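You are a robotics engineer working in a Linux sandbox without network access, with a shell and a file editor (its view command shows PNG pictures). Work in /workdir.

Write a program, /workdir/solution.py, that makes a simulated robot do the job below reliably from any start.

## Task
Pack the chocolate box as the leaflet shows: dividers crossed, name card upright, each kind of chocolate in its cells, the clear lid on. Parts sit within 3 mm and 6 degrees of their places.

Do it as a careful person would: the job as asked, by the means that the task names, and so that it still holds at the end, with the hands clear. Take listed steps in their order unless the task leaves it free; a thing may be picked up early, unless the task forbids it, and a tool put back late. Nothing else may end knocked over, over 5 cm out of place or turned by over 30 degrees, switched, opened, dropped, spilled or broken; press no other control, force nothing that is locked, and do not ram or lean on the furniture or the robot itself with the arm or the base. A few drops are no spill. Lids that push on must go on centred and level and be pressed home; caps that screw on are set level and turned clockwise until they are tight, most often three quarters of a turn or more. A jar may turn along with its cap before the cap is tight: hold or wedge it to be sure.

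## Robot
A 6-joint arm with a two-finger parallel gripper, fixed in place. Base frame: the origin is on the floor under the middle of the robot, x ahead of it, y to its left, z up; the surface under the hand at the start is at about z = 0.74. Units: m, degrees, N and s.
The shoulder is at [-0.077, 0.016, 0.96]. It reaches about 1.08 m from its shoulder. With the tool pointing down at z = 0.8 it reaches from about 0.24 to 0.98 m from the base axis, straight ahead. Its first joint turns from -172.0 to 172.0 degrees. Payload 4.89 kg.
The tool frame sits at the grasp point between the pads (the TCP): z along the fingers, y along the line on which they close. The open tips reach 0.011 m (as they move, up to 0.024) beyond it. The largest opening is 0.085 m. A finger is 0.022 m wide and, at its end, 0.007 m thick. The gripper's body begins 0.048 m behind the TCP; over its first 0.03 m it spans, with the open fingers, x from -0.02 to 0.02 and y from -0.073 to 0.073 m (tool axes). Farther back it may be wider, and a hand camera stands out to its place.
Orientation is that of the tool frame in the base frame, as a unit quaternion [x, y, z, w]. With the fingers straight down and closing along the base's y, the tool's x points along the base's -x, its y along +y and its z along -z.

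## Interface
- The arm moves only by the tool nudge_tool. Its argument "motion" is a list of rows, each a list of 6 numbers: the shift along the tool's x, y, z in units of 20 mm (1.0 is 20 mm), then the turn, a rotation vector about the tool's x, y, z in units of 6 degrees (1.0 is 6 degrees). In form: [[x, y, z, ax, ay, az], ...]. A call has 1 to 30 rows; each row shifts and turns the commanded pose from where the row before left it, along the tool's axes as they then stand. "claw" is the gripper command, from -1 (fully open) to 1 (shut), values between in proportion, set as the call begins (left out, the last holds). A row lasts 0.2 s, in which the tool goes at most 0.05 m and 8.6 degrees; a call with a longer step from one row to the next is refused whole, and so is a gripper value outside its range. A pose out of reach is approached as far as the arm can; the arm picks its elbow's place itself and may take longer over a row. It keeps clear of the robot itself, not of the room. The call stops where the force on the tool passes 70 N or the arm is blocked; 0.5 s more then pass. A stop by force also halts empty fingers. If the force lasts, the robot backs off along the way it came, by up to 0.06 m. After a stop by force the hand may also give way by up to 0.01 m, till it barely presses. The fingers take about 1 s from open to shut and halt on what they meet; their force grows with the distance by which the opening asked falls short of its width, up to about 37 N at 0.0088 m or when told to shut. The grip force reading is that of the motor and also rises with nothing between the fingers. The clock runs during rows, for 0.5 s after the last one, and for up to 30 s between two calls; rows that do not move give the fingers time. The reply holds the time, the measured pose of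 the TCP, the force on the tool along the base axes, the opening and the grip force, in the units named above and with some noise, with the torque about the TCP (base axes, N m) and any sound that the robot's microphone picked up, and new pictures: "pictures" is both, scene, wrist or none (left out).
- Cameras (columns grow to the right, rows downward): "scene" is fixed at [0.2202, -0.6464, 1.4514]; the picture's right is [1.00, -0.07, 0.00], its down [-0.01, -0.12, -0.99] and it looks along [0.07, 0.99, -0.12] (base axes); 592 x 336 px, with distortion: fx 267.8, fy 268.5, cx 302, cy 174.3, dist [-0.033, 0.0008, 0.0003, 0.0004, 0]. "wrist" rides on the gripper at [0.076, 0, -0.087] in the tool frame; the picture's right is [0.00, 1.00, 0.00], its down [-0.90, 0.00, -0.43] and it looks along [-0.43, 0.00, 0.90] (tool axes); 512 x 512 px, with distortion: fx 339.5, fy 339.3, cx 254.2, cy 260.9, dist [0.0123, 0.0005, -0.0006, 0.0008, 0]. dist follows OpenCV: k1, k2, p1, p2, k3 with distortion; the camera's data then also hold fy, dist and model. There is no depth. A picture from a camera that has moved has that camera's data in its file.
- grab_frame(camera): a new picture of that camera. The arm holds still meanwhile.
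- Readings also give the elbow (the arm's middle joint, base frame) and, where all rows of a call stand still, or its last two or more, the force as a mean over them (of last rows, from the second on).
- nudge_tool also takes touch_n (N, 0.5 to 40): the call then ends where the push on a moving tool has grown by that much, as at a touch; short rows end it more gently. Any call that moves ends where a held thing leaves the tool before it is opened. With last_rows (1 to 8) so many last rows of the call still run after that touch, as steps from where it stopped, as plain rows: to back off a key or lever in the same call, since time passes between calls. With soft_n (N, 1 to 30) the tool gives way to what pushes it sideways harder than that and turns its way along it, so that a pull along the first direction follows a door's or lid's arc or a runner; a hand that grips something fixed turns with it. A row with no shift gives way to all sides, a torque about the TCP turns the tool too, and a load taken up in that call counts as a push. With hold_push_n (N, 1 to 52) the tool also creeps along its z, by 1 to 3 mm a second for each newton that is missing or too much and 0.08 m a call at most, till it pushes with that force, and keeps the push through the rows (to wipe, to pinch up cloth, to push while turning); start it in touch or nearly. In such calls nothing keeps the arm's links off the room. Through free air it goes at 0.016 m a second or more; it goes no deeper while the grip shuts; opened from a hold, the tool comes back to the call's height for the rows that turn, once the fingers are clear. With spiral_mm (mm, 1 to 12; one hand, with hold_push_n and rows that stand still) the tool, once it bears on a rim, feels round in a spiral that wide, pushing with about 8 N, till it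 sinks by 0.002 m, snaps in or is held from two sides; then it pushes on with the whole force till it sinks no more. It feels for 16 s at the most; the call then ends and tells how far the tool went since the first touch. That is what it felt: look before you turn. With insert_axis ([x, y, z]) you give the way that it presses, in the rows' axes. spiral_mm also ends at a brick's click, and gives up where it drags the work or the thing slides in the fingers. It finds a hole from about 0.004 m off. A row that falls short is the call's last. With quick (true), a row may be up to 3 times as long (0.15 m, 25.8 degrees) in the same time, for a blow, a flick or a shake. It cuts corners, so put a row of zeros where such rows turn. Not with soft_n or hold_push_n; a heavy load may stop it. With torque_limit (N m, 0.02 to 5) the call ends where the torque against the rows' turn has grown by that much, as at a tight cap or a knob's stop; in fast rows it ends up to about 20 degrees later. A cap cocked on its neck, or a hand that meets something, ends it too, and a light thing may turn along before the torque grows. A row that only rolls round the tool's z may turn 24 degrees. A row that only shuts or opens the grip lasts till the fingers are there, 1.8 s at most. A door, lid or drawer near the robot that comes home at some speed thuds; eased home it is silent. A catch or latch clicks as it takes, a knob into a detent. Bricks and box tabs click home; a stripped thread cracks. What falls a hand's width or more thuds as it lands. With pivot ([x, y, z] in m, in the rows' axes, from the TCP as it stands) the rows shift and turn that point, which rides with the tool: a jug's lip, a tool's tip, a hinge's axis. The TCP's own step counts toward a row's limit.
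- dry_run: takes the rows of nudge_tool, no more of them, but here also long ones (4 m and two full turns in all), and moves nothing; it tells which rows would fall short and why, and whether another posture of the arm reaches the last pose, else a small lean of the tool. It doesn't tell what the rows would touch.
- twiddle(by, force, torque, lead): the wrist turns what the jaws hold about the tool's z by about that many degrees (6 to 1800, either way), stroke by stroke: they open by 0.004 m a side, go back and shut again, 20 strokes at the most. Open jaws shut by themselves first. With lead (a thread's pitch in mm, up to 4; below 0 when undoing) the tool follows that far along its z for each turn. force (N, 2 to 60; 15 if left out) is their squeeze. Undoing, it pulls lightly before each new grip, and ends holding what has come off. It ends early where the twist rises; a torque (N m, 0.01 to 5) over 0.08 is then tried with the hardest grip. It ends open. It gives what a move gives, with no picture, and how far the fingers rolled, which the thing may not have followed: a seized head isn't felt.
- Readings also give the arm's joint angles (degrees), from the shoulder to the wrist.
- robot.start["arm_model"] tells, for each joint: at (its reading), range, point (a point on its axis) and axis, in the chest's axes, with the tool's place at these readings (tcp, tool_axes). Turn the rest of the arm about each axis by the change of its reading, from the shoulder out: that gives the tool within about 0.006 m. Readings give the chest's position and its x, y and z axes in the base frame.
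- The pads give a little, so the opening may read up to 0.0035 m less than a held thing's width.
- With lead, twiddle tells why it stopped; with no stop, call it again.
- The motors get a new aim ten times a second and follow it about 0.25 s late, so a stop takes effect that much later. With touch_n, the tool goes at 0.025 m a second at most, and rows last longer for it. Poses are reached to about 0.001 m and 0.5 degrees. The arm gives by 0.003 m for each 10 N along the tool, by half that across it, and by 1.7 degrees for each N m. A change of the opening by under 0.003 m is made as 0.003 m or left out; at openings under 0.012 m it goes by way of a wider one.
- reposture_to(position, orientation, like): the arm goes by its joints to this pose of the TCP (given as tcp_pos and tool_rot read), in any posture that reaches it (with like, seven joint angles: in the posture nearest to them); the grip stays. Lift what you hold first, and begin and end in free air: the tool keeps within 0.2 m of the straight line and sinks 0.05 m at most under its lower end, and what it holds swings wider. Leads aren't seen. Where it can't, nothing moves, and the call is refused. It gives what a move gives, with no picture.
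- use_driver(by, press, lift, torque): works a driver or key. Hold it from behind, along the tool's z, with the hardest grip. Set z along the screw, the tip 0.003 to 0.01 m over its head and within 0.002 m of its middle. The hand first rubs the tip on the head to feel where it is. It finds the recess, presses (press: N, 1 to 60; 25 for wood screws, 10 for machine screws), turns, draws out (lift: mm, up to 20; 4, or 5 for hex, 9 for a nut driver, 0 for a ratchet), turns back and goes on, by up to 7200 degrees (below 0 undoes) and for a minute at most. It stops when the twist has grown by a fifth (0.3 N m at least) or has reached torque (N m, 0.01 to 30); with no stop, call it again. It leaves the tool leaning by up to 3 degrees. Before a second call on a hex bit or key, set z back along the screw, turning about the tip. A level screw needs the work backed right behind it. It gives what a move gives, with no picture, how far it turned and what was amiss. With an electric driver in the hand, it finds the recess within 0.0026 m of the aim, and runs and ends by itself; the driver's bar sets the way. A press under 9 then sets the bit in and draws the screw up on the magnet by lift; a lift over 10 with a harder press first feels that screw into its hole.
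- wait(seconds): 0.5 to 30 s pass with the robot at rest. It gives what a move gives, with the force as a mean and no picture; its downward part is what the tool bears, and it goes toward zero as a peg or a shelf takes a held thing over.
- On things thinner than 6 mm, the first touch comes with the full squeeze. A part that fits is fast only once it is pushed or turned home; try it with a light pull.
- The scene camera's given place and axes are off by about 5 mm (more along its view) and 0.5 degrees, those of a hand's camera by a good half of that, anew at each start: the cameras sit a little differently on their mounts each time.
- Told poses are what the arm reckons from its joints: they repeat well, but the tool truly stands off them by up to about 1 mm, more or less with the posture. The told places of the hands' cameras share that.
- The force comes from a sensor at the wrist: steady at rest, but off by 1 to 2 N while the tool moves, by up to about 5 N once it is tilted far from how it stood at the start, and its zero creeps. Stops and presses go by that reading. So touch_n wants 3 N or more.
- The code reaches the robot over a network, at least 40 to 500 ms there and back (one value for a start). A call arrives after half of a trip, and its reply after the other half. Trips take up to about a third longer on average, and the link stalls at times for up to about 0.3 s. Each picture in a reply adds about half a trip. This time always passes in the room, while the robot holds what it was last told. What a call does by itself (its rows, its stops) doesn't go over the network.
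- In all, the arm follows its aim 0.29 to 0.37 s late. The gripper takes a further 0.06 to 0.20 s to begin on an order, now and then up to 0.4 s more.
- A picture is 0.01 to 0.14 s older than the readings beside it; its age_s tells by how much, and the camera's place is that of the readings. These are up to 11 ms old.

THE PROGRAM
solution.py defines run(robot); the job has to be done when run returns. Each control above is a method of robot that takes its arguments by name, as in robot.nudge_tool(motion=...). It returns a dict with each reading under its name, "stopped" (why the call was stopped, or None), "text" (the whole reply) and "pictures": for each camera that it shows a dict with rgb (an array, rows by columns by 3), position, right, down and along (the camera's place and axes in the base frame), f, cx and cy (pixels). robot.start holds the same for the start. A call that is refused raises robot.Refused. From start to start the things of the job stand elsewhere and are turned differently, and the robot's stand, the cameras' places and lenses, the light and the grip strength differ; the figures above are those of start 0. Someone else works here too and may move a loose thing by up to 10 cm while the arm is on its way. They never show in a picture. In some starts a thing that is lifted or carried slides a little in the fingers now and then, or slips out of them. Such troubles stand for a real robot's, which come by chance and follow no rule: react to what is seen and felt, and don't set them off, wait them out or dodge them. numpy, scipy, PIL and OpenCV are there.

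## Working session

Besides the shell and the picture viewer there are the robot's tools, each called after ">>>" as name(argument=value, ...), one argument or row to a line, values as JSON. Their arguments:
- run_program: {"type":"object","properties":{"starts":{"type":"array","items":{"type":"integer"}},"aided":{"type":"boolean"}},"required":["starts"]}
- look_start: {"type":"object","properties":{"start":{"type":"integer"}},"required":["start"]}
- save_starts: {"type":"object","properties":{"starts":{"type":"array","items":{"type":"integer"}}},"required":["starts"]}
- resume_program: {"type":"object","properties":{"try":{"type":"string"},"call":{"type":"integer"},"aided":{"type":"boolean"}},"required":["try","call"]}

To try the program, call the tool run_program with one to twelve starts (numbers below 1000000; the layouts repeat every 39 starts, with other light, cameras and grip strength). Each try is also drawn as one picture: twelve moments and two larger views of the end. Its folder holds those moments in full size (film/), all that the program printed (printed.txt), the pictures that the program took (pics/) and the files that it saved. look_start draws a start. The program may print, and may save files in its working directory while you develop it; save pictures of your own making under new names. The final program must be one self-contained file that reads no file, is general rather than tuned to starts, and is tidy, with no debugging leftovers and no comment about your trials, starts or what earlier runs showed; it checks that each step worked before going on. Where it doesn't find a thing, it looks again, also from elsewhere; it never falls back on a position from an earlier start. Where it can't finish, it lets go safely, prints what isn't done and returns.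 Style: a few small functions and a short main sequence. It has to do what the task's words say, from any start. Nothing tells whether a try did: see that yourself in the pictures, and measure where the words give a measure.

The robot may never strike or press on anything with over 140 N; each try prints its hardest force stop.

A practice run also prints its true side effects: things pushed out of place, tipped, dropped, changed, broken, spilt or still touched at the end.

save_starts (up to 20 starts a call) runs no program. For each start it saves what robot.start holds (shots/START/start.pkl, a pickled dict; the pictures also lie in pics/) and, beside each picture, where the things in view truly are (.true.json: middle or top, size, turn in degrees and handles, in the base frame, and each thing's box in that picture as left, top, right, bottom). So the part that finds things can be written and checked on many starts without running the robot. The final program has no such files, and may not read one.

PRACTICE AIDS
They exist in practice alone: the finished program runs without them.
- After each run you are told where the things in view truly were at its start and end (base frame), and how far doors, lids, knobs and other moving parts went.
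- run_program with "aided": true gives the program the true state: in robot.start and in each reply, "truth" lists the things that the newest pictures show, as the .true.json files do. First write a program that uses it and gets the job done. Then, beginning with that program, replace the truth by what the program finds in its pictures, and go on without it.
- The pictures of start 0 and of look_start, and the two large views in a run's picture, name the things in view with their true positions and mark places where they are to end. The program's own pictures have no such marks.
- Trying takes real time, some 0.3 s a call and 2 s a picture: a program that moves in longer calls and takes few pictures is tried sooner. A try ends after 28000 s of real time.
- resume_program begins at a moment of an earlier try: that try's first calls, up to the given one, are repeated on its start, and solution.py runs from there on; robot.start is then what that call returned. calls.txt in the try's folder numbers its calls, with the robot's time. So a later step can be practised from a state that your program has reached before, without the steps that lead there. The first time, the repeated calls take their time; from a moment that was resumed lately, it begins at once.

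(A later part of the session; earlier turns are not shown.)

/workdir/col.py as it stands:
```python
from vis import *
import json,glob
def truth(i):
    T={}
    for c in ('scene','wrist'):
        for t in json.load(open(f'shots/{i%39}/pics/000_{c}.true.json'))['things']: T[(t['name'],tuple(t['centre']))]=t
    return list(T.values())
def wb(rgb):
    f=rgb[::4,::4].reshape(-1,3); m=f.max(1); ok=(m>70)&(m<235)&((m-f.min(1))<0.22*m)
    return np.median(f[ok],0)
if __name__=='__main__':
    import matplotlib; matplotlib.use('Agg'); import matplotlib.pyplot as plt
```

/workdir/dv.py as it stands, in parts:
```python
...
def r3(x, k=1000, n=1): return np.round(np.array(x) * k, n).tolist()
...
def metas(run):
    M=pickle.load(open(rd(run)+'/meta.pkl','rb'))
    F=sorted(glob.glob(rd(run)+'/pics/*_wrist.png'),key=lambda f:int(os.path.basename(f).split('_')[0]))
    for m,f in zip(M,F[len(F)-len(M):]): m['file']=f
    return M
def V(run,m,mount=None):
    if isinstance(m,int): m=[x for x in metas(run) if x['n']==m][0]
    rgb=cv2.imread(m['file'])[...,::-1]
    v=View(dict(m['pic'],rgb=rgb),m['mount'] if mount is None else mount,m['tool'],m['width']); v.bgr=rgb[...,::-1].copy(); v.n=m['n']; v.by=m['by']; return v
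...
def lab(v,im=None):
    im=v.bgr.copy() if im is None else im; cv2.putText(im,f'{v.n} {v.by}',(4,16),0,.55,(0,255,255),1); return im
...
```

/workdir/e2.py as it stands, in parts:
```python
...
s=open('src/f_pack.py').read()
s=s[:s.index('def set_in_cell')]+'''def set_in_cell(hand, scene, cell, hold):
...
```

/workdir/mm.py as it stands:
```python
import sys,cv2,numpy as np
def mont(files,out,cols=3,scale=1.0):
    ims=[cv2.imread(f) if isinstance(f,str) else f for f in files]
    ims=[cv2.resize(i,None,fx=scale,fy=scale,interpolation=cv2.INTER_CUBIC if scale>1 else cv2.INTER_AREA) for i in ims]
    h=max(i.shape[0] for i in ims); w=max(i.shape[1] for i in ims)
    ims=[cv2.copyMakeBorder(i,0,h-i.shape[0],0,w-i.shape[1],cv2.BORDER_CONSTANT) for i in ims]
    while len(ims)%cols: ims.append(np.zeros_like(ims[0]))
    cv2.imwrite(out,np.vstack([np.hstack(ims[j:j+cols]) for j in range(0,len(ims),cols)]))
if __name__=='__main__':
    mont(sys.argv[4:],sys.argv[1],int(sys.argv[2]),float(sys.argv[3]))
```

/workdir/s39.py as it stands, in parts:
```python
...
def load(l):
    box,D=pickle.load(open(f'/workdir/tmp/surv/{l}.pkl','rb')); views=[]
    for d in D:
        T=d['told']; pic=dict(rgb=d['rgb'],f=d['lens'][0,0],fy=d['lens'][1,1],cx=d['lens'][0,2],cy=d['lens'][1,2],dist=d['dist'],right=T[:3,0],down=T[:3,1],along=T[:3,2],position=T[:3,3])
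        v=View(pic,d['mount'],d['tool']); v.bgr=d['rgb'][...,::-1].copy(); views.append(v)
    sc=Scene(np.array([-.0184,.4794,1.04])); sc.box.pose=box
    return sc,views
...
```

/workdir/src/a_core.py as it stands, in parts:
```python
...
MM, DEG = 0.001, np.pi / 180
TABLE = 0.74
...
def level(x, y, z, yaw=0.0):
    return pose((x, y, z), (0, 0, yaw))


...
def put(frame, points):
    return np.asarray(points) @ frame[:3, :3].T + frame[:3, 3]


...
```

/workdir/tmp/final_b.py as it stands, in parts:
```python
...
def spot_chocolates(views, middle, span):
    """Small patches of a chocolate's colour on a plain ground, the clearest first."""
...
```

```bash
cd /workdir && grep -n "DROP\|TROUBLE\|find_stray\|clear_stray\|lift_out\|centre_in" runs/045_start62/dev.txt | cut -c1-200 | head -50; echo; grep -n "DROP\|TROUBLE\|clear_stray\|lift_out\|centre_in\|recover_lid\|take_lid" runs/045_start97/dev.txt | cut -c1-200 | head -70
```

```text
201: find_stray(., .) -> None [0.1s]
227: find_stray(., .) -> None [0.1s]
240:DROP at [370.9, 742.0, 855.1] yaw -103.57 tilt 180.0
243: set_in_cell TROUBLE it slipped out of the fingers
251: find_stray(., .) -> None [0.1s]
278: find_stray(., .) -> None [0.1s]
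291:DROP at [330.0, 701.3, 855.0] yaw -91.24 tilt 180.0
294: set_in_cell TROUBLE it slipped out of the fingers
303: find_stray(., .) -> (milk chocolate, [0.33, 0.7028, 0.764], .) [0.1s]
321: centre_in_cell(., box [309.0, 665.8, 740.0] yaw -1.25 tilt 0.0, .) -> None [0.1s]
322: clear_stray(., ., milk chocolate, [0.33, 0.7028, 0.764], .) -> None [1.2s]
331: find_stray(., .) -> None [0.1s]
377: find_stray(., .) -> None [0.1s]
407: find_stray(., .) -> None [0.1s]
438: find_stray(., .) -> None [0.2s]
470: find_stray(., .) -> None [0.2s]
503: find_stray(., .) -> None [0.2s]
537: find_stray(., .) -> None [0.2s]
550:DROP at [298.6, 584.1, 854.9] yaw -113.25 tilt 180.0
553: set_in_cell TROUBLE it slipped out of the fingers
569: find_stray(., .) -> None [0.2s]
612: find_stray(., .) -> None [0.2s]
623: find_on_top TROUBLE no white chocolate is to be seen
639: find_stray(., .) -> None [0.2s]
650: find_on_top TROUBLE no white chocolate is to be seen
666: find_stray(., .) -> None [0.2s]
677: find_on_top TROUBLE no white chocolate is to be seen
693: find_stray(., .) -> None [0.2s]
704: find_on_top TROUBLE no white chocolate is to be seen
720: find_stray(., .) -> None [0.2s]
731: find_on_top TROUBLE no white chocolate is to be seen
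747: find_stray(., .) -> None [0.2s]
758: find_on_top TROUBLE no white chocolate is to be seen
774: find_stray(., .) -> None [0.2s]
785: find_on_top TROUBLE no white chocolate is to be seen
801: find_stray(., .) -> None [0.2s]
812: find_on_top TROUBLE no white chocolate is to be seen
828: find_stray(., .) -> None [0.2s]
839: find_on_top TROUBLE no white chocolate is to be seen
855: find_stray(., .) -> None [0.2s]
866: find_on_top TROUBLE no white chocolate is to be seen
882: find_stray(., .) -> None [0.2s]
893: find_on_top TROUBLE no white chocolate is to be seen
909: find_stray(., .) -> None [0.2s]
920: find_on_top TROUBLE no white chocolate is to be seen
936: find_stray(., .) -> None [0.2s]
947: find_on_top TROUBLE no white chocolate is to be seen
963: find_stray(., .) -> None [0.2s]
974: find_on_top TROUBLE no white chocolate is to be seen
990: find_stray(., .) -> None [0.2s]

205:DROP at [370.9, 720.1, 855.0] yaw -106.43 tilt 180.0
208: set_in_cell TROUBLE it slipped out of the fingers
377: set_in_cell TROUBLE it slipped out of the fingers
406: centre_in_cell(., box [374.8, 655.8, 740.0] yaw 5.37 tilt 0.0, .) -> None [0.1s]
407: clear_stray(., ., milk chocolate, [0.3148, 0.6468, 0.764], .) -> None [1.3s]
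462:DROP at [439.9, 684.1, 855.1] yaw -165.83 tilt 156.0
465: set_in_cell TROUBLE it slipped out of the fingers
579:DROP at [433.8, 552.6, 855.0] yaw -130.36 tilt 180.0
582: set_in_cell TROUBLE it slipped out of the fingers
834:  look #743 by take_lid t=1611.3
836:  look #745 by take_lid t=1614.1
841:  look #750 by take_lid t=1623.8
843: take_lid(., ., [374.6, 655.9, 745.0] yaw 5.35 tilt 0.0) -> [0.2, 0.5, 63.6] yaw -179.91 tilt 179.8 [0.5s]
844:DROP at [374.8, 655.5, 854.9] yaw -174.57 tilt 179.8
847: put_lid_on TROUBLE it slipped out of the fingers
848: close_box TROUBLE it slipped out of the fingers
861:  look #774 by take_lid t=1678.5
863:  look #776 by take_lid t=1681.1
868:  look #781 by take_lid t=1690.5
870: take_lid(., ., [369.9, 829.6, 740.0] yaw 0.01 tilt 0.0) -> [-0.5, 0.2, 63.6] yaw 179.84 tilt 179.8 [0.5s]
874: recover_lid(., .) -> None [4.1s]
899:  look #796 by take_lid t=1722.1
901:  look #798 by take_lid t=1725.0
907: take_lid TROUBLE it slipped out of the fingers
908: close_box TROUBLE it slipped out of the fingers
919: recover_lid(., .) -> None [4.0s]
943:  look #827 by take_lid t=1791.6
945:  look #829 by take_lid t=1794.4
950:  look #834 by take_lid t=1803.8
952: take_lid(., ., [374.8, 655.8, 745.0] yaw 5.35 tilt 0.0) -> [0.7, -0.0, 63.4] yaw -179.99 tilt 179.7 [0.5s]
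953:DROP at [373.0, 757.2, 854.9] yaw -177.49 tilt 179.9
956: put_lid_on TROUBLE it slipped out of the fingers
957: close_box TROUBLE it slipped out of the fingers
970:  look #859 by take_lid t=1858.8
972:  look #861 by take_lid t=1861.6
977:  look #866 by take_lid t=1871.2
979: take_lid(., ., [369.9, 829.6, 740.0] yaw 0.01 tilt 0.0) -> [0.8, 0.2, 63.4] yaw -179.93 tilt 179.8 [0.5s]
983: recover_lid(., .) -> None [4.7s]
1023: centre_in_cell(., box [374.8, 656.0, 740.0] yaw 5.36 tilt 0.0, .) -> None [0.1s]
1024: clear_stray(., ., dark chocolate, [0.3118, 0.689, 0.764], .) -> None [1.2s]
1059: lift_out TROUBLE the dark chocolate is not between the fingers
1060: clear_stray TROUBLE the dark chocolate is not between the fingers
1061: close_box TROUBLE the dark chocolate is not between the fingers
1097: centre_in_cell(., box [373.8, 656.2, 740.0] yaw 5.67 tilt 0.0, .) -> None [0.1s]
1098: clear_stray(., ., dark chocolate, [0.3108, 0.6882, 0.764], .) -> None [1.2s]
1127:  look #979 by take_lid t=2118.1
1129:  look #981 by take_lid t=2120.7
1134:  look #986 by take_lid t=2130.0
1136: take_lid(., ., [374.0, 656.4, 745.0] yaw 5.64 tilt 0.0) -> [0.8, 0.7, 63.5] yaw 179.82 tilt 179.6 [0.4s]
1138: put_lid_on TROUBLE it slipped out of the fingers
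1139: close_box TROUBLE it slipped out of the fingers
1152:  look #1008 by take_lid t=2181.2
1154:  look #1010 by take_lid t=2184.0
1159:  look #1015 by take_lid t=2193.8
1161: take_lid(., ., [369.9, 829.6, 740.0] yaw 0.01 tilt 0.0) -> [-0.5, 0.5, 63.4] yaw -179.76 tilt 179.9 [0.5s]
1165: recover_lid(., .) -> None [4.4s]
1210: lift_out(., ., dark chocolate, [0.311, 0.689, 0.76], [0.3798, 0.4659, 0.74]) -> None [0.1s]
1211: clear_stray(., ., dark chocolate, [0.3099, 0.688, 0.764], .) -> None [1.1s]
1241: lift_out(., ., dark chocolate, [0.3554, 0.6455, 0.76], [0.4898, 0.4609, 0.74]) -> None [0.1s]
1242: clear_stray(., ., dark chocolate, [0.3543, 0.6452, 0.764], .) -> None [1.2s]
1270: lift_out TROUBLE it slipped out of the fingers
1271: clear_stray TROUBLE it slipped out of the fingers
1272: close_box TROUBLE it slipped out of the fingers
1307:DROP at [366.4, 647.7, 855.1] yaw -121.46 tilt 180.0
1310: set_in_cell TROUBLE it slipped out of the fingers
1311: close_box TROUBLE it slipped out of the fingers
1342: lift_out(., ., dark chocolate, [0.353, 0.648, 0.76], [0.5889, 0.4959, 0.74]) -> None [0.1s]
1343: clear_stray(., ., dark chocolate, [0.353, 0.648, 0.764], .) -> None [1.2s]
1468: inspect TROUBLE no dark chocolate is where one seemed to be
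1469: close_box TROUBLE no dark chocolate is where one seemed to be
```

View /workdir/runs/045_start62/film.png

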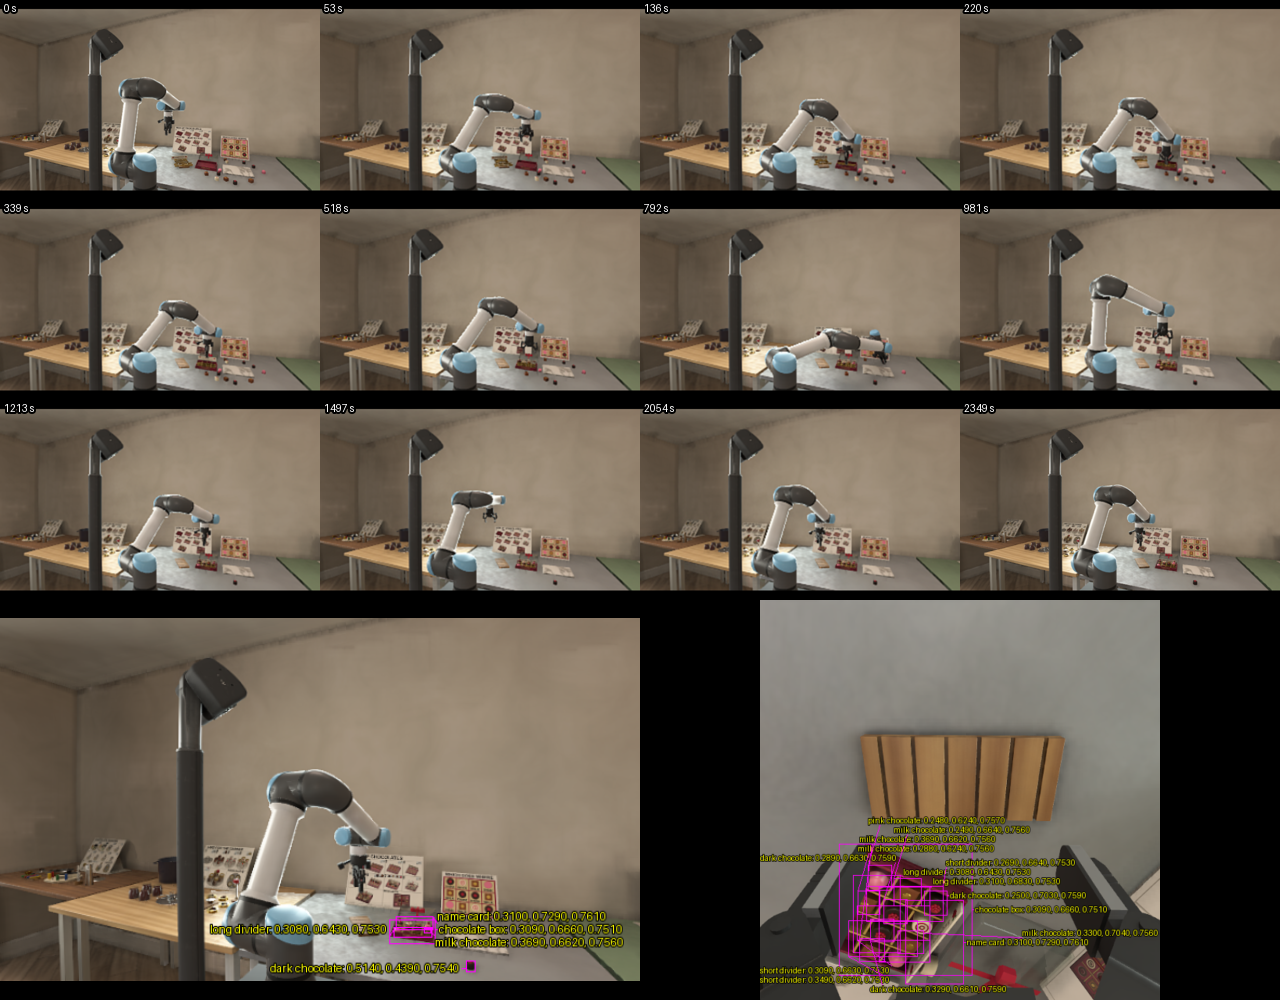

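```bash
cd /workdir && sed -n 545,640p runs/045_start62/dev.txt | cut -c1-180 | grep -v "^   #"; cat dv.py; cat src/d_sweets.py
```

```text
  look #475 by pick_chocolate t=921.3
 lower(., [319.4, 507.1, 776.5] yaw -157.37 tilt 180.0) -> -0.0004 [0.0s]
 pick_chocolate(., ., milk chocolate, [319.5, 507.1, 739.7] yaw 22.63 tilt 0.0, [319.5, 507.1, 776.5] yaw -157.37 tilt 180.0, [0.0, 0.0, 36.9] yaw 180.00 tilt 180.0) -> [0.5, 0.0, 
DROP at [298.6, 584.1, 854.9] yaw -113.25 tilt 180.0
 set_in_cell TROUBLE it slipped out of the fingers
 free_hand(.) -> None [0.0s]
  look #489 by look_at t=944.7
 fit(box [309.2, 665.7, 740.0] yaw -1.18 tilt 0.0, (.), [309.2, 665.7, 740.0] yaw -1.18 tilt 0.0, 0.0030, (12, 6, 3, 3)) -> ([309.0, 665.7, 740.0] yaw -1.21 tilt 0.0, 0.9814) [0.1s
 seek(., box [309.0, 665.7, 740.0] yaw -1.21 tilt 0.0) -> . [0.1s]
 fit_upright((.), dark chocolate, [249.8, 702.9, 745.0] yaw -1.21 tilt 0.0) -> ([-0.0003, 0.0003], 1.0000) [0.0s]
 fit_upright((.), white chocolate, [289.8, 702.1, 745.0] yaw -1.21 tilt 0.0) -> ([-0.0003, 0.0012], 0.9211) [0.0s]
 fit_upright((.), milk chocolate, [329.8, 701.2, 745.0] yaw -1.21 tilt 0.0) -> ([-0.0009, 0.0017], 1.0000) [0.0s]
 fit_upright((.), pink chocolate, [369.8, 700.4, 745.0] yaw -1.21 tilt 0.0) -> ([-0.0003, 0.0007], 1.0000) [0.0s]
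 fit_upright((.), milk chocolate, [249.0, 662.9, 745.0] yaw -1.21 tilt 0.0) -> ([-0.0004, 0.0004], 1.0000) [0.0s]
 fit_upright((.), dark chocolate, [289.0, 662.1, 745.0] yaw -1.21 tilt 0.0) -> ([-0.0001, 0.0009], 1.0000) [0.0s]
 fit_upright((.), dark chocolate, [328.9, 661.2, 745.0] yaw -1.21 tilt 0.0) -> ([0.0003, -0.0006], 1.0000) [0.0s]
 fit_upright((.), milk chocolate, [368.9, 660.4, 745.0] yaw -1.21 tilt 0.0) -> ([-0.0008, 0.0006], 1.0000) [0.0s]
 fit_upright((.), pink chocolate, [248.1, 622.9, 745.0] yaw -1.21 tilt 0.0) -> ([-0.0004, 0.0001], 0.9556) [0.0s]
 review(., .) -> . [0.4s]
 find_stray(., .) -> None [0.2s]
 in_place(., name card, box [309.0, 665.7, 740.0] yaw -1.21 tilt 0.0) -> True [0.0s]
  look #491 by survey t=951.0
  look #493 by survey t=954.9
  look #495 by survey t=958.9
  look #497 by survey t=962.7
  look #499 by survey t=966.9
  look #501 by survey t=971.2
  look #503 by look_at t=982.3
  look #505 by look_at t=986.2
  look #507 by look_at t=991.3
  look #509 by look_at t=995.3
 lie_of((., .), milk chocolate, [0.275, 0.5657, 0.757]) -> ([276.8, 578.7, 743.0] yaw 62.90 tilt 0.0, 0.7857) [3.2s]
 inspect(., ., .) -> [276.8, 578.7, 743.0] yaw 62.90 tilt 0.0 [3.8s]
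 plan_direct(., ., [276.8, 578.7, 743.0] yaw 62.90 tilt 0.0) -> (([276.8, 578.7, 779.9] yaw -117.10 tilt 180.0, [0.0, 0.0, 36.9] yaw 180.00 tilt 180.0), 0.6377) [0.1s]
  look #513 by pick_chocolate t=1005.2
 lower(., [276.9, 578.9, 779.9] yaw -117.10 tilt 180.0) -> 0.0000 [0.0s]
 pick_chocolate(., ., milk chocolate, [276.8, 578.7, 743.0] yaw 62.90 tilt 0.0, [276.8, 578.7, 779.9] yaw -117.10 tilt 180.0, [0.0, 0.0, 36.9] yaw 180.00 tilt 180.0) -> [-0.0, 0.0,
  look #520 by hover t=1016.7
 fit(box [309.0, 665.7, 740.0] yaw -1.21 tilt 0.0, (.), [309.0, 665.7, 740.0] yaw -1.21 tilt 0.0, 0.0007, (6, 3, 3)) -> ([309.1, 666.2, 740.0] yaw -1.30 tilt 0.0, 0.9713) [0.0s]
 track(box [309.1, 666.2, 740.0] yaw -1.30 tilt 0.0, .) -> True [0.0s]
 lower(., [288.1, 622.6, 787.8] yaw -91.30 tilt 180.0) -> -0.0002 [0.0s]
 set_in_cell(., ., ., [-0.0, 0.0, 36.9] yaw 180.00 tilt 180.0) -> None [0.1s]
  look #529 by look_at t=1031.2
 fit(box [309.1, 666.2, 740.0] yaw -1.30 tilt 0.0, (.), [309.1, 666.2, 740.0] yaw -1.30 tilt 0.0, 0.0030, (12, 6, 3, 3)) -> ([309.1, 665.8, 740.0] yaw -1.24 tilt 0.0, 0.9953) [0.0s
 seek(., box [309.1, 665.8, 740.0] yaw -1.24 tilt 0.0) -> . [0.1s]
 fit_upright((.), dark chocolate, [249.9, 703.1, 745.0] yaw -1.24 tilt 0.0) -> ([-0.0003, 0.0001], 1.0000) [0.0s]
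 fit_upright((.), white chocolate, [289.9, 702.2, 745.0] yaw -1.24 tilt 0.0) -> ([-0.0004, 0.0011], 0.9211) [0.0s]
 fit_upright((.), milk chocolate, [329.9, 701.4, 745.0] yaw -1.24 tilt 0.0) -> ([-0.0008, 0.0015], 1.0000) [0.0s]
 fit_upright((.), pink chocolate, [369.8, 700.5, 745.0] yaw -1.24 tilt 0.0) -> ([-0.0003, 0.0006], 0.9118) [0.0s]
 fit_upright((.), milk chocolate, [249.0, 663.1, 745.0] yaw -1.24 tilt 0.0) -> ([-0.0004, 0.0004], 0.9375) [0.0s]
 fit_upright((.), dark chocolate, [289.0, 662.2, 745.0] yaw -1.24 tilt 0.0) -> ([-0.0, 0.0009], 0.9048) [0.0s]
 fit_upright((.), dark chocolate, [329.0, 661.4, 745.0] yaw -1.24 tilt 0.0) -> ([0.0002, -0.0005], 0.9500) [0.0s]
 fit_upright((.), milk chocolate, [369.0, 660.5, 745.0] yaw -1.24 tilt 0.0) -> ([-0.0009, 0.0005], 1.0000) [0.0s]
 fit_upright((.), pink chocolate, [248.1, 623.1, 745.0] yaw -1.24 tilt 0.0) -> ([-0.0004, 0.0001], 0.9130) [0.0s]
 fit_upright((.), milk chocolate, [288.1, 622.2, 745.0] yaw -1.24 tilt 0.0) -> ([-0.001, 0.0011], 0.8125) [0.0s]
 review(., .) -> . [0.4s]
 find_stray(., .) -> None [0.2s]
 in_place(., name card, box [309.1, 665.8, 740.0] yaw -1.24 tilt 0.0) -> True [0.0s]
  look #531 by survey t=1036.9
  look #533 by survey t=1040.4
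  look #535 by survey t=1044.2
  look #537 by survey t=1048.0
  look #539 by survey t=1051.9
  look #541 by survey t=1056.1
  look #543 by look_at t=1067.2
  look #545 by look_at t=1070.3
  look #547 by look_at t=1074.5
 find_on_top TROUBLE no white chocolate is to be seen
 free_hand(.) -> None [0.0s]
  look #550 by look_at t=1079.2
 fit(box [309.1, 665.8, 740.0] yaw -1.24 tilt 0.0, (.), [309.1, 665.8, 740.0] yaw -1.24 tilt 0.0, 0.0030, (12, 6, 3, 3)) -> ([309.1, 665.7, 740.0] yaw -1.23 tilt 0.0, 0.9953) [0.1s
 seek(., box [309.1, 665.7, 740.0] yaw -1.23 tilt 0.0) -> . [0.1s]
 fit_upright((.), dark chocolate, [249.9, 703.0, 745.0] yaw -1.23 tilt 0.0) -> ([-0.0004, 0.0001], 1.0000) [0.0s]
 fit_upright((.), white chocolate, [289.9, 702.2, 745.0] yaw -1.23 tilt 0.0) -> ([-0.0004, 0.0011], 0.9189) [0.0s]
 fit_upright((.), milk chocolate, [329.9, 701.3, 745.0] yaw -1.23 tilt 0.0) -> ([-0.0007, 0.0015], 1.0000) [0.0s]
 fit_upright((.), pink chocolate, [369.9, 700.4, 745.0] yaw -1.23 tilt 0.0) -> ([-0.0003, 0.0006], 0.9706) [0.0s]
 fit_upright((.), milk chocolate, [249.1, 663.0, 745.0] yaw -1.23 tilt 0.0) -> ([-0.0004, 0.0003], 1.0000) [0.0s]
 fit_upright((.), dark chocolate, [289.1, 662.2, 745.0] yaw -1.23 tilt 0.0) -> ([0.0001, 0.0009], 1.0000) [0.0s]
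 fit_upright((.), dark chocolate, [329.0, 661.3, 745.0] yaw -1.23 tilt 0.0) -> ([0.0002, -0.0004], 0.9500) [0.0s]
 fit_upright((.), milk chocolate, [369.0, 660.4, 745.0] yaw -1.23 tilt 0.0) -> ([-0.0006, 0.0004], 0.9286) [0.0s]
 fit_upright((.), pink chocolate, [248.2, 623.0, 745.0] yaw -1.23 tilt 0.0) -> ([-0.0005, 0.0], 0.9333) [0.0s]
 fit_upright((.), milk chocolate, [288.2, 622.2, 745.0] yaw -1.23 tilt 0.0) -> ([-0.0009, 0.001], 0.8125) [0.0s]
 review(., .) -> . [0.4s]
 find_stray(., .) -> None [0.2s]
 in_place(., name card, box [309.1, 665.7, 740.0] yaw -1.23 tilt 0.0) -> True [0.0s]
import pickle,numpy as np,cv2,time,glob,sys,os
from mm import mont
from col import truth
for _f in sorted(glob.glob('/workdir/src/[a-x]_*.py')): exec(compile(open(_f).read(),_f,'exec'))
def r3(x, k=1000, n=1): return np.round(np.array(x) * k, n).tolist()
def P(f): return f"{r3(f[:3,3])} yaw {yaw_of(f)/DEG:.2f} tilt {np.degrees(np.arccos(np.clip(f[2,2],-1,1))):.1f}"
def rd(run):
    return run if os.path.isdir(run) else sorted(glob.glob(f'/workdir/runs/*{run}'))[-1]
def metas(run):
    M=pickle.load(open(rd(run)+'/meta.pkl','rb'))
    F=sorted(glob.glob(rd(run)+'/pics/*_wrist.png'),key=lambda f:int(os.path.basename(f).split('_')[0]))
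    for m,f in zip(M,F[len(F)-len(M):]): m['file']=f
    return M
def V(run,m,mount=None):
    if isinstance(m,int): m=[x for x in metas(run) if x['n']==m][0]
    rgb=cv2.imread(m['file'])[...,::-1]
    v=View(dict(m['pic'],rgb=rgb),m['mount'] if mount is None else mount,m['tool'],m['width']); v.bgr=rgb[...,::-1].copy(); v.n=m['n']; v.by=m['by']; return v
def draw(v,shape,frame,col=(0,255,0),k=1,im=None):
    im=cv2.resize(v.bgr,None,fx=k,fy=k,interpolation=cv2.INTER_CUBIC) if im is None else im
    pts,_=silhouette(v,shape,frame)
    for p in v.pixels(put(frame,pts)): cv2.circle(im,tuple(np.int32(np.round((p+.5)*k-.5))),0 if k<2 else 1,col,-1)
    return im
def lab(v,im=None):
    im=v.bgr.copy() if im is None else im; cv2.putText(im,f'{v.n} {v.by}',(4,16),0,.55,(0,255,255),1); return im
if __name__=='__main__':
    run=sys.argv[1]; ns=[int(x) for x in sys.argv[4:]] or [m['n'] for m in metas(run)]
    mont([lab(V(run,n)) for n in ns],'/workdir/tmp/m.png',int(sys.argv[2]),float(sys.argv[3]))
# ---------------------------------------------------------------- chocolates: seeing them

SLAB = 0.01
MIDDLE = pose((0, 0, 0.0105))


class Kind:
    """A kind of chocolate: its frame is at the middle of its base, and its sides are `straight` so far up.

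    Its `colours` tell it from the table, along its outline, and from the box. `trim` is the colour and
    radius of its decoration, `top` the colour and shape by which it is checked in a cell.
    """

    def __init__(self, name, colours, body, straight, trim, top):
        self.name, self.shape, self.trim, self.top = f"{name} chocolate", [body], trim, top
        self.colour, self.edge, self.boxed = colours
        self.square = len(body) < 20
        self.size, self.straight = 2 * body[:, 0].max(), straight * MM

    def spun(self, frame):
        """The poses in which it fills the same space."""
        return [frame @ level(0, 0, 0, turn * DEG) for turn in range(0, 360, 90 if self.square else 15)]


DARK = Kind("dark", (black, sombre, sooty), turned((13.3, 0), (13.4, 19.3), (12.2, 20.7)), 19.5,
            (berry, 7), (berry, turned((7, 21), (6.5, 24), (3, 27))))
MILK = Kind("milk", (brown, brown, tawny), block((12.4, 12.4, 0), (12.5, 12.5, 19.8), (11, 11, 21)), 19.5,
            (gold, 5), (gold, turned((5, 22), (4.3, 24.5))))
PINK = Kind("pink", (rosy, rosy, rosy), turned((13.4, 0), (13.6, 15), (8.5, 24.2)), 15,
            None, (rosy, turned((13.6, 14), (13.6, 15), (8.5, 24.2))))
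WHITE = Kind("white", (cream, cream, pale), turned((13.4, 0), (13.5, 20), (12.8, 20.7)), 19.5,
             (berry, 8.7), (pale, turned((13.5, 15), (13.5, 20), (12.8, 20.7))))
KINDS = (DARK, MILK, PINK, WHITE)
PATTERN = [[DARK, WHITE, MILK, PINK], [MILK, DARK, DARK, MILK], [PINK, MILK, WHITE, DARK]]


class Cell:
    """A chocolate's place in the box; the rows are counted from the back."""

    def __init__(self, row, column):
        self.kind, self.filled = PATTERN[row][column], False
        self.place = level(-0.06 + 0.04 * column, 0.036 - 0.04 * row, FLOOR)


class Spot:
    """Where a loose chocolate seems to be, and how clearly it shows."""

    def __init__(self, kind, place, score):
        self.kind, self.place, self.score = kind, place, score


def spot_chocolates(views, middle, span):
    """Small patches of a chocolate's colour on a plain ground, the clearest first."""
    middle = np.r_[middle[:2], TABLE + 0.017]
    chart = Chart(views, plain, middle, span, 0.002)
    large = cv2.dilate(cv2.erode(1 - cv2.blur(chart.share, (5, 5)), disc(10)), disc(14))
    inside = (np.abs(chart.points - middle) < span - 0.015).all(-1)
    ground = ramp(chart.around(0.02, 0.032), 0.25, 0.55) * (1 - large) * inside
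    peaks, spots = [], []
    for kind in KINDS:
        chart = Chart(views, kind.colour, middle, span, 0.002)
        share = chart.around(0, 0.012)
        score = (share - 1.5 * chart.around(0.021, 0.028)) * ground
        for at in map(tuple, np.argwhere((score > 0.2) & (score == cv2.dilate(score, disc(9))))):
            peaks.append((score[at] + share[at], Spot(kind, chart.points[at], score[at])))
    for _, spot in sorted(peaks, key=lambda each: -each[0]):
        if in_range(spot.place) and all(norm(spot.place - other.place) > 0.02 for other in spots):
            spots.append(spot)
    return spots


def stands_free(views, spot):
    """Whether a spot is clear and has bare table all round it, as a print on a leaflet has not."""
    ring = Chart(views, bare, spot.place, 0.051).around(0.024, 0.048)
    return spot.score > 0.6 and ring[len(ring) // 2, len(ring) // 2] > 0.9


def trim_score(views, kind, frame):
    """From -1 to 1: whether the decoration shows wherever this pose turns the top to a camera."""
    if kind.trim is None:
        return 0.0
    colour, radius = kind.trim
    points, scores = put(frame, turned(*[(radius * part, 21.5) for part in (0.27, 0.6, 0.92)])), []
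    for view in views:
        sight = view.camera[:3, 3] - points[0]
        share = np.percentile(colour(*tones(view.sample(view.pixels(points)[None]))), 85)
        scores.append(ramp(frame[:3, 2] @ sight / norm(sight), 0.05, 0.3) * (2 * share - 1))
    return np.mean(scores)


def lowest(kind, frame):
    return put(frame, kind.shape[0])[:, 2].min()


def fit_chocolate(views, kind, guess, tipping=0.0, reaches=(14, 8, 4, 3)):
    """A chocolate's pose near a guess, and how well it fits; `tipping` is how far its tilt may stray."""
    def place(numbers, _=None):
        return guess @ MIDDLE @ pose(numbers[:3], numbers[3:]) @ inv(MIDDLE)

    spread = [0.008] * 3 + [tipping + 1e-6] * 2 + [0.3 if kind.square else 1e-6]
    numbers, match = fit(views, kind.shape, kind.edge, place, spread, reaches)
    frame = place(numbers)
    afloat = np.abs(lowest(kind, frame) - TABLE - np.array([0, SLAB])).min()
    return frame, match + 0.2 * trim_score(views, kind, frame) - 0.3 * ramp(afloat, 0.002, 0.006)


def lie_of(views, kind, place):
    """How the chocolate at about this place stands or lies, and how well that fits."""
    def guesses(tilt, turns):
        lying = pose(turn=(0, tilt * DEG, 0)) @ inv(MIDDLE)
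        return [level(*place[:2], TABLE + 0.017, turn * DEG) @ lying for turn in turns]

    upright = best_of(fit_chocolate(views, kind, each) for each in guesses(0, (0, 30, 60) if kind.square else (0,)))
    if upright[1] > 0.95:
        return upright
    tipped = guesses(25, range(0, 360, 60)) + guesses(100, range(0, 360, 30)) + guesses(180, (0, 45))
    frame, match = best_of(fit_chocolate(views, kind, each, 0.3) for each in tipped)
    if tilt_of(frame) < 14 * DEG or match < upright[1] + 0.05:
        return upright
    if not kind.square:
        frame = frame @ level(0, 0, 0, np.arctan2(frame[2, 1], frame[2, 0]))
    return frame, match
```

```bash
cd /workdir && export PYTHONPATH=$PYTHONPATH:.:tmp; python dv.py 045_start62 3 0.9 531 533 535 537 539 541; grep -n "white" runs/045_start62/dev.txt | grep -v fit_upright | cut -c1-200 | head; ls shots | tr '\n' ' '; python - <<'EOF'
import json,glob
for f in glob.glob('/workdir/shots/23/**/*true.json',recursive=True)+glob.glob('/workdir/shots/62/**/*true.json',recursive=True):
    d=json.load(open(f)); 
    print(f, [ (t['name'],t.get('middle')) for t in (d if isinstance(d,list) else d.get('things',[])) if 'white' in t['name'] or 'lid' in t['name']])
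EOF
```

```text
231: lie_of((., .), white chocolate, [0.4805, 0.7971, 0.757]) -> ([481.4, 800.5, 740.5] yaw 0.00 tilt 0.0, 1.2000) [0.1s]
239: pick_chocolate(., ., white chocolate, [481.4, 800.5, 740.5] yaw 0.00 tilt 0.0, [481.4, 800.5, 777.4] yaw -120.00 tilt 180.0, [0.0, 0.0, 36.9] yaw 180.00 tilt 180.0) -> [-0.4, 0.0, 37.2] yaw 180.0
255: lie_of((., .), white chocolate, [0.3945, 0.4491, 0.757]) -> ([395.4, 453.1, 740.5] yaw -0.00 tilt 0.0, 1.1841) [0.1s]
263: pick_chocolate(., ., white chocolate, [395.4, 453.1, 740.5] yaw -0.00 tilt 0.0, [395.4, 453.1, 777.4] yaw -135.00 tilt 180.0, [0.0, 0.0, 36.9] yaw 180.00 tilt 180.0) -> [-0.4, 0.0, 36.8] yaw 180.
623: find_on_top TROUBLE no white chocolate is to be seen
650: find_on_top TROUBLE no white chocolate is to be seen
677: find_on_top TROUBLE no white chocolate is to be seen
704: find_on_top TROUBLE no white chocolate is to be seen
731: find_on_top TROUBLE no white chocolate is to be seen
758: find_on_top TROUBLE no white chocolate is to be seen
0 1 10 11 12 13 14 15 16 17 18 19 2 20 21 22 23 24 25 26 27 28 29 3 30 31 32 33 34 35 36 37 38 4 5 6 7 8 9 /workdir/shots/23/pics/000_wrist.true.json []
/workdir/shots/23/pics/000_scene.true.json []
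```

View /workdir/tmp/m.png

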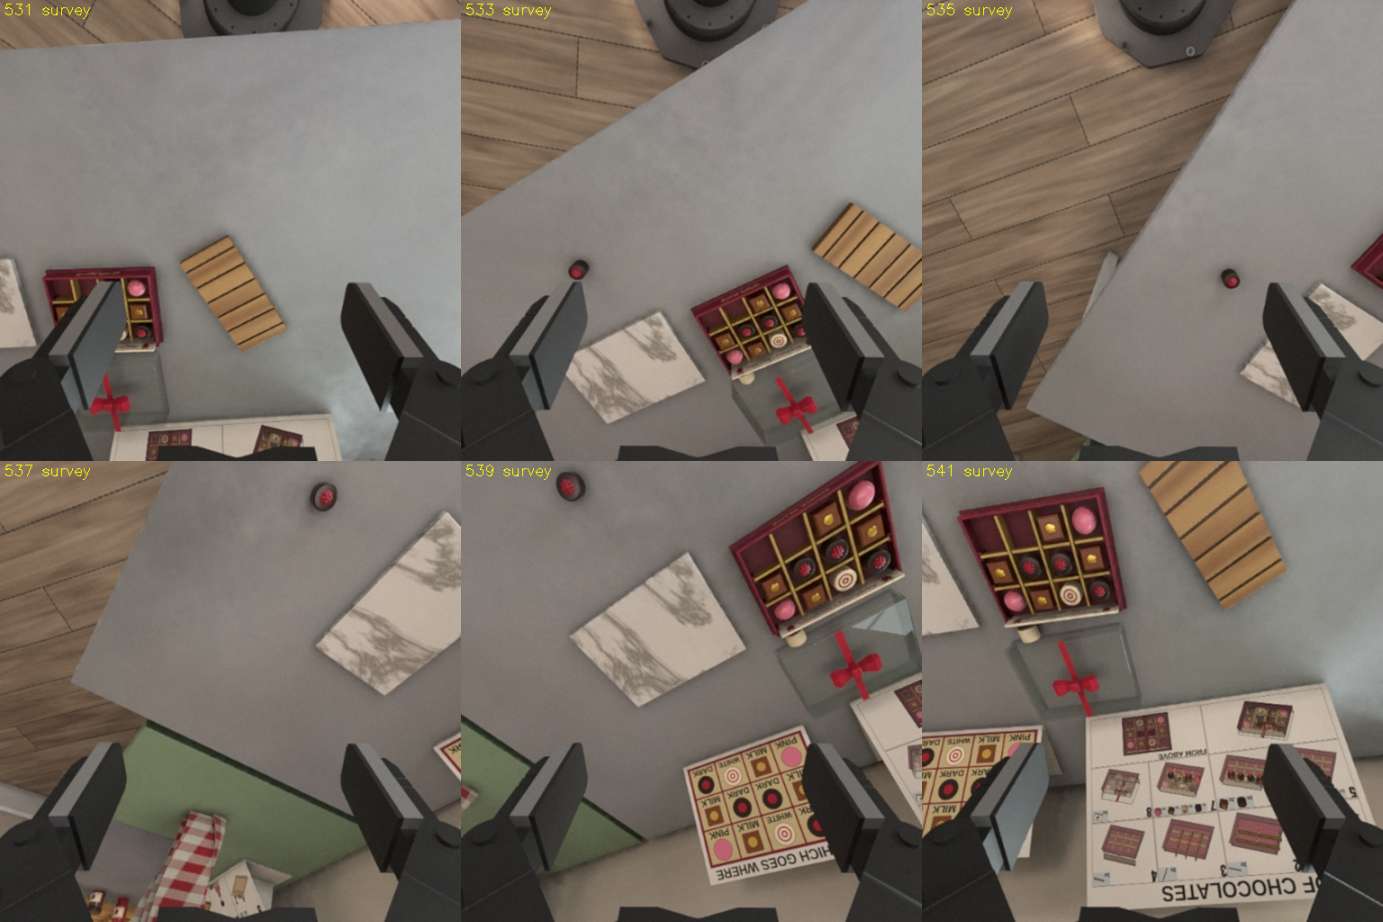

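```bash
cd /workdir && export PYTHONPATH=$PYTHONPATH:.:tmp; grep -n "^ fit(lid" runs/045_start62/dev.txt | tail -1 | cut -c1-200; cat > tmp/q1.py <<'EOF'
from dv import *
run='045_start62'
box=level(.3091,.6657,TABLE,-1.23*DEG)
ms=[m for m in metas(run) if m['by']=='survey'][6:]
for k in range(0,36,6):
    views=[V(run,m) for m in ms[k:k+6]]
    sp=spot_chocolates(views,box[:3,3],.62)
    print([(s.kind.name[:4],r3(put(inv(box),s.place)[:2]),round(float(s.score),2)) for s in sp if norm(s.place-box[:3,3])<.2])
vs=[V(run,n) for n in (543,545,547)]
for v in vs:
    print(v.n,[(s.kind.name[:4],r3(put(inv(box),s.place)[:2]),round(float(s.score),2)) for s in spot_chocolates([v],box[:3,3],.3)])
mont([lab(v) for v in vs],'/workdir/tmp/m.png',3,1)
EOF
python tmp/q1.py
```

```text
34: fit(lid [319.1, 829.2, 740.0] yaw 0.05 tilt 0.0, (.), [319.1, 829.2, 740.0] yaw 0.05 tilt 0.0, 0.0030, (12, 6, 3, 3)) -> ([320.2, 829.3, 740.0] yaw 0.01 tilt 0.0, 1.0000) [0.1s]
[('whit', [62.1, 91.4], 0.75), ('dark', [-13.8, 177.7], 0.36), ('milk', [-31.9, -96.7], 0.46), ('dark', [38.1, 180.9], 0.37), ('dark', [11.5, 118.3], 0.29)]
[('whit', [60.1, 89.3], 0.76), ('dark', [11.4, 122.3], 0.28)]
[('whit', [62.1, 89.4], 0.73), ('dark', [38.1, 180.9], 0.49), ('dark', [-13.8, 175.7], 0.39), ('dark', [11.5, 118.3], 0.36)]
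[('whit', [60.1, 89.3], 0.77), ('dark', [13.4, 122.3], 0.29)]
[('whit', [60.1, 89.3], 0.79), ('dark', [30.1, 182.7], 0.22), ('dark', [11.4, 122.3], 0.24)]
[('whit', [62.1, 89.4], 0.73), ('dark', [-11.8, 177.8], 0.37), ('dark', [38.1, 180.9], 0.36), ('dark', [11.4, 122.3], 0.28)]
543 [('dark', [48.1, 183.1], 0.56), ('dark', [-7.9, 179.9], 0.48), ('whit', [62.1, 91.4], 0.58), ('dark', [13.0, 232.3], 0.38), ('dark', [17.6, 112.4], 0.39)]
545 [('dark', [48.4, 169.1], 0.76), ('dark', [-9.6, 167.8], 0.63), ('whit', [60.2, 85.3], 0.64), ('dark', [34.4, 74.8], 0.25), ('dark', [-75.6, 72.4], 0.39), ('dark', [-31.5, 71.3], 0.3), ('dark', [13.0, 234.3], 0.43), ('dark', [19.2, 132.4], 0.23), ('pink', [17.7, 106.4], 0.24)]
547 [('whit', [64.1, 89.4], 0.6), ('dark', [37.2, 128.8], 0.41), ('dark', [28.1, 88.6], 0.3), ('dark', [-21.4, 159.6], 0.22), ('dark', [-10.1, 95.8], 0.23)]
```

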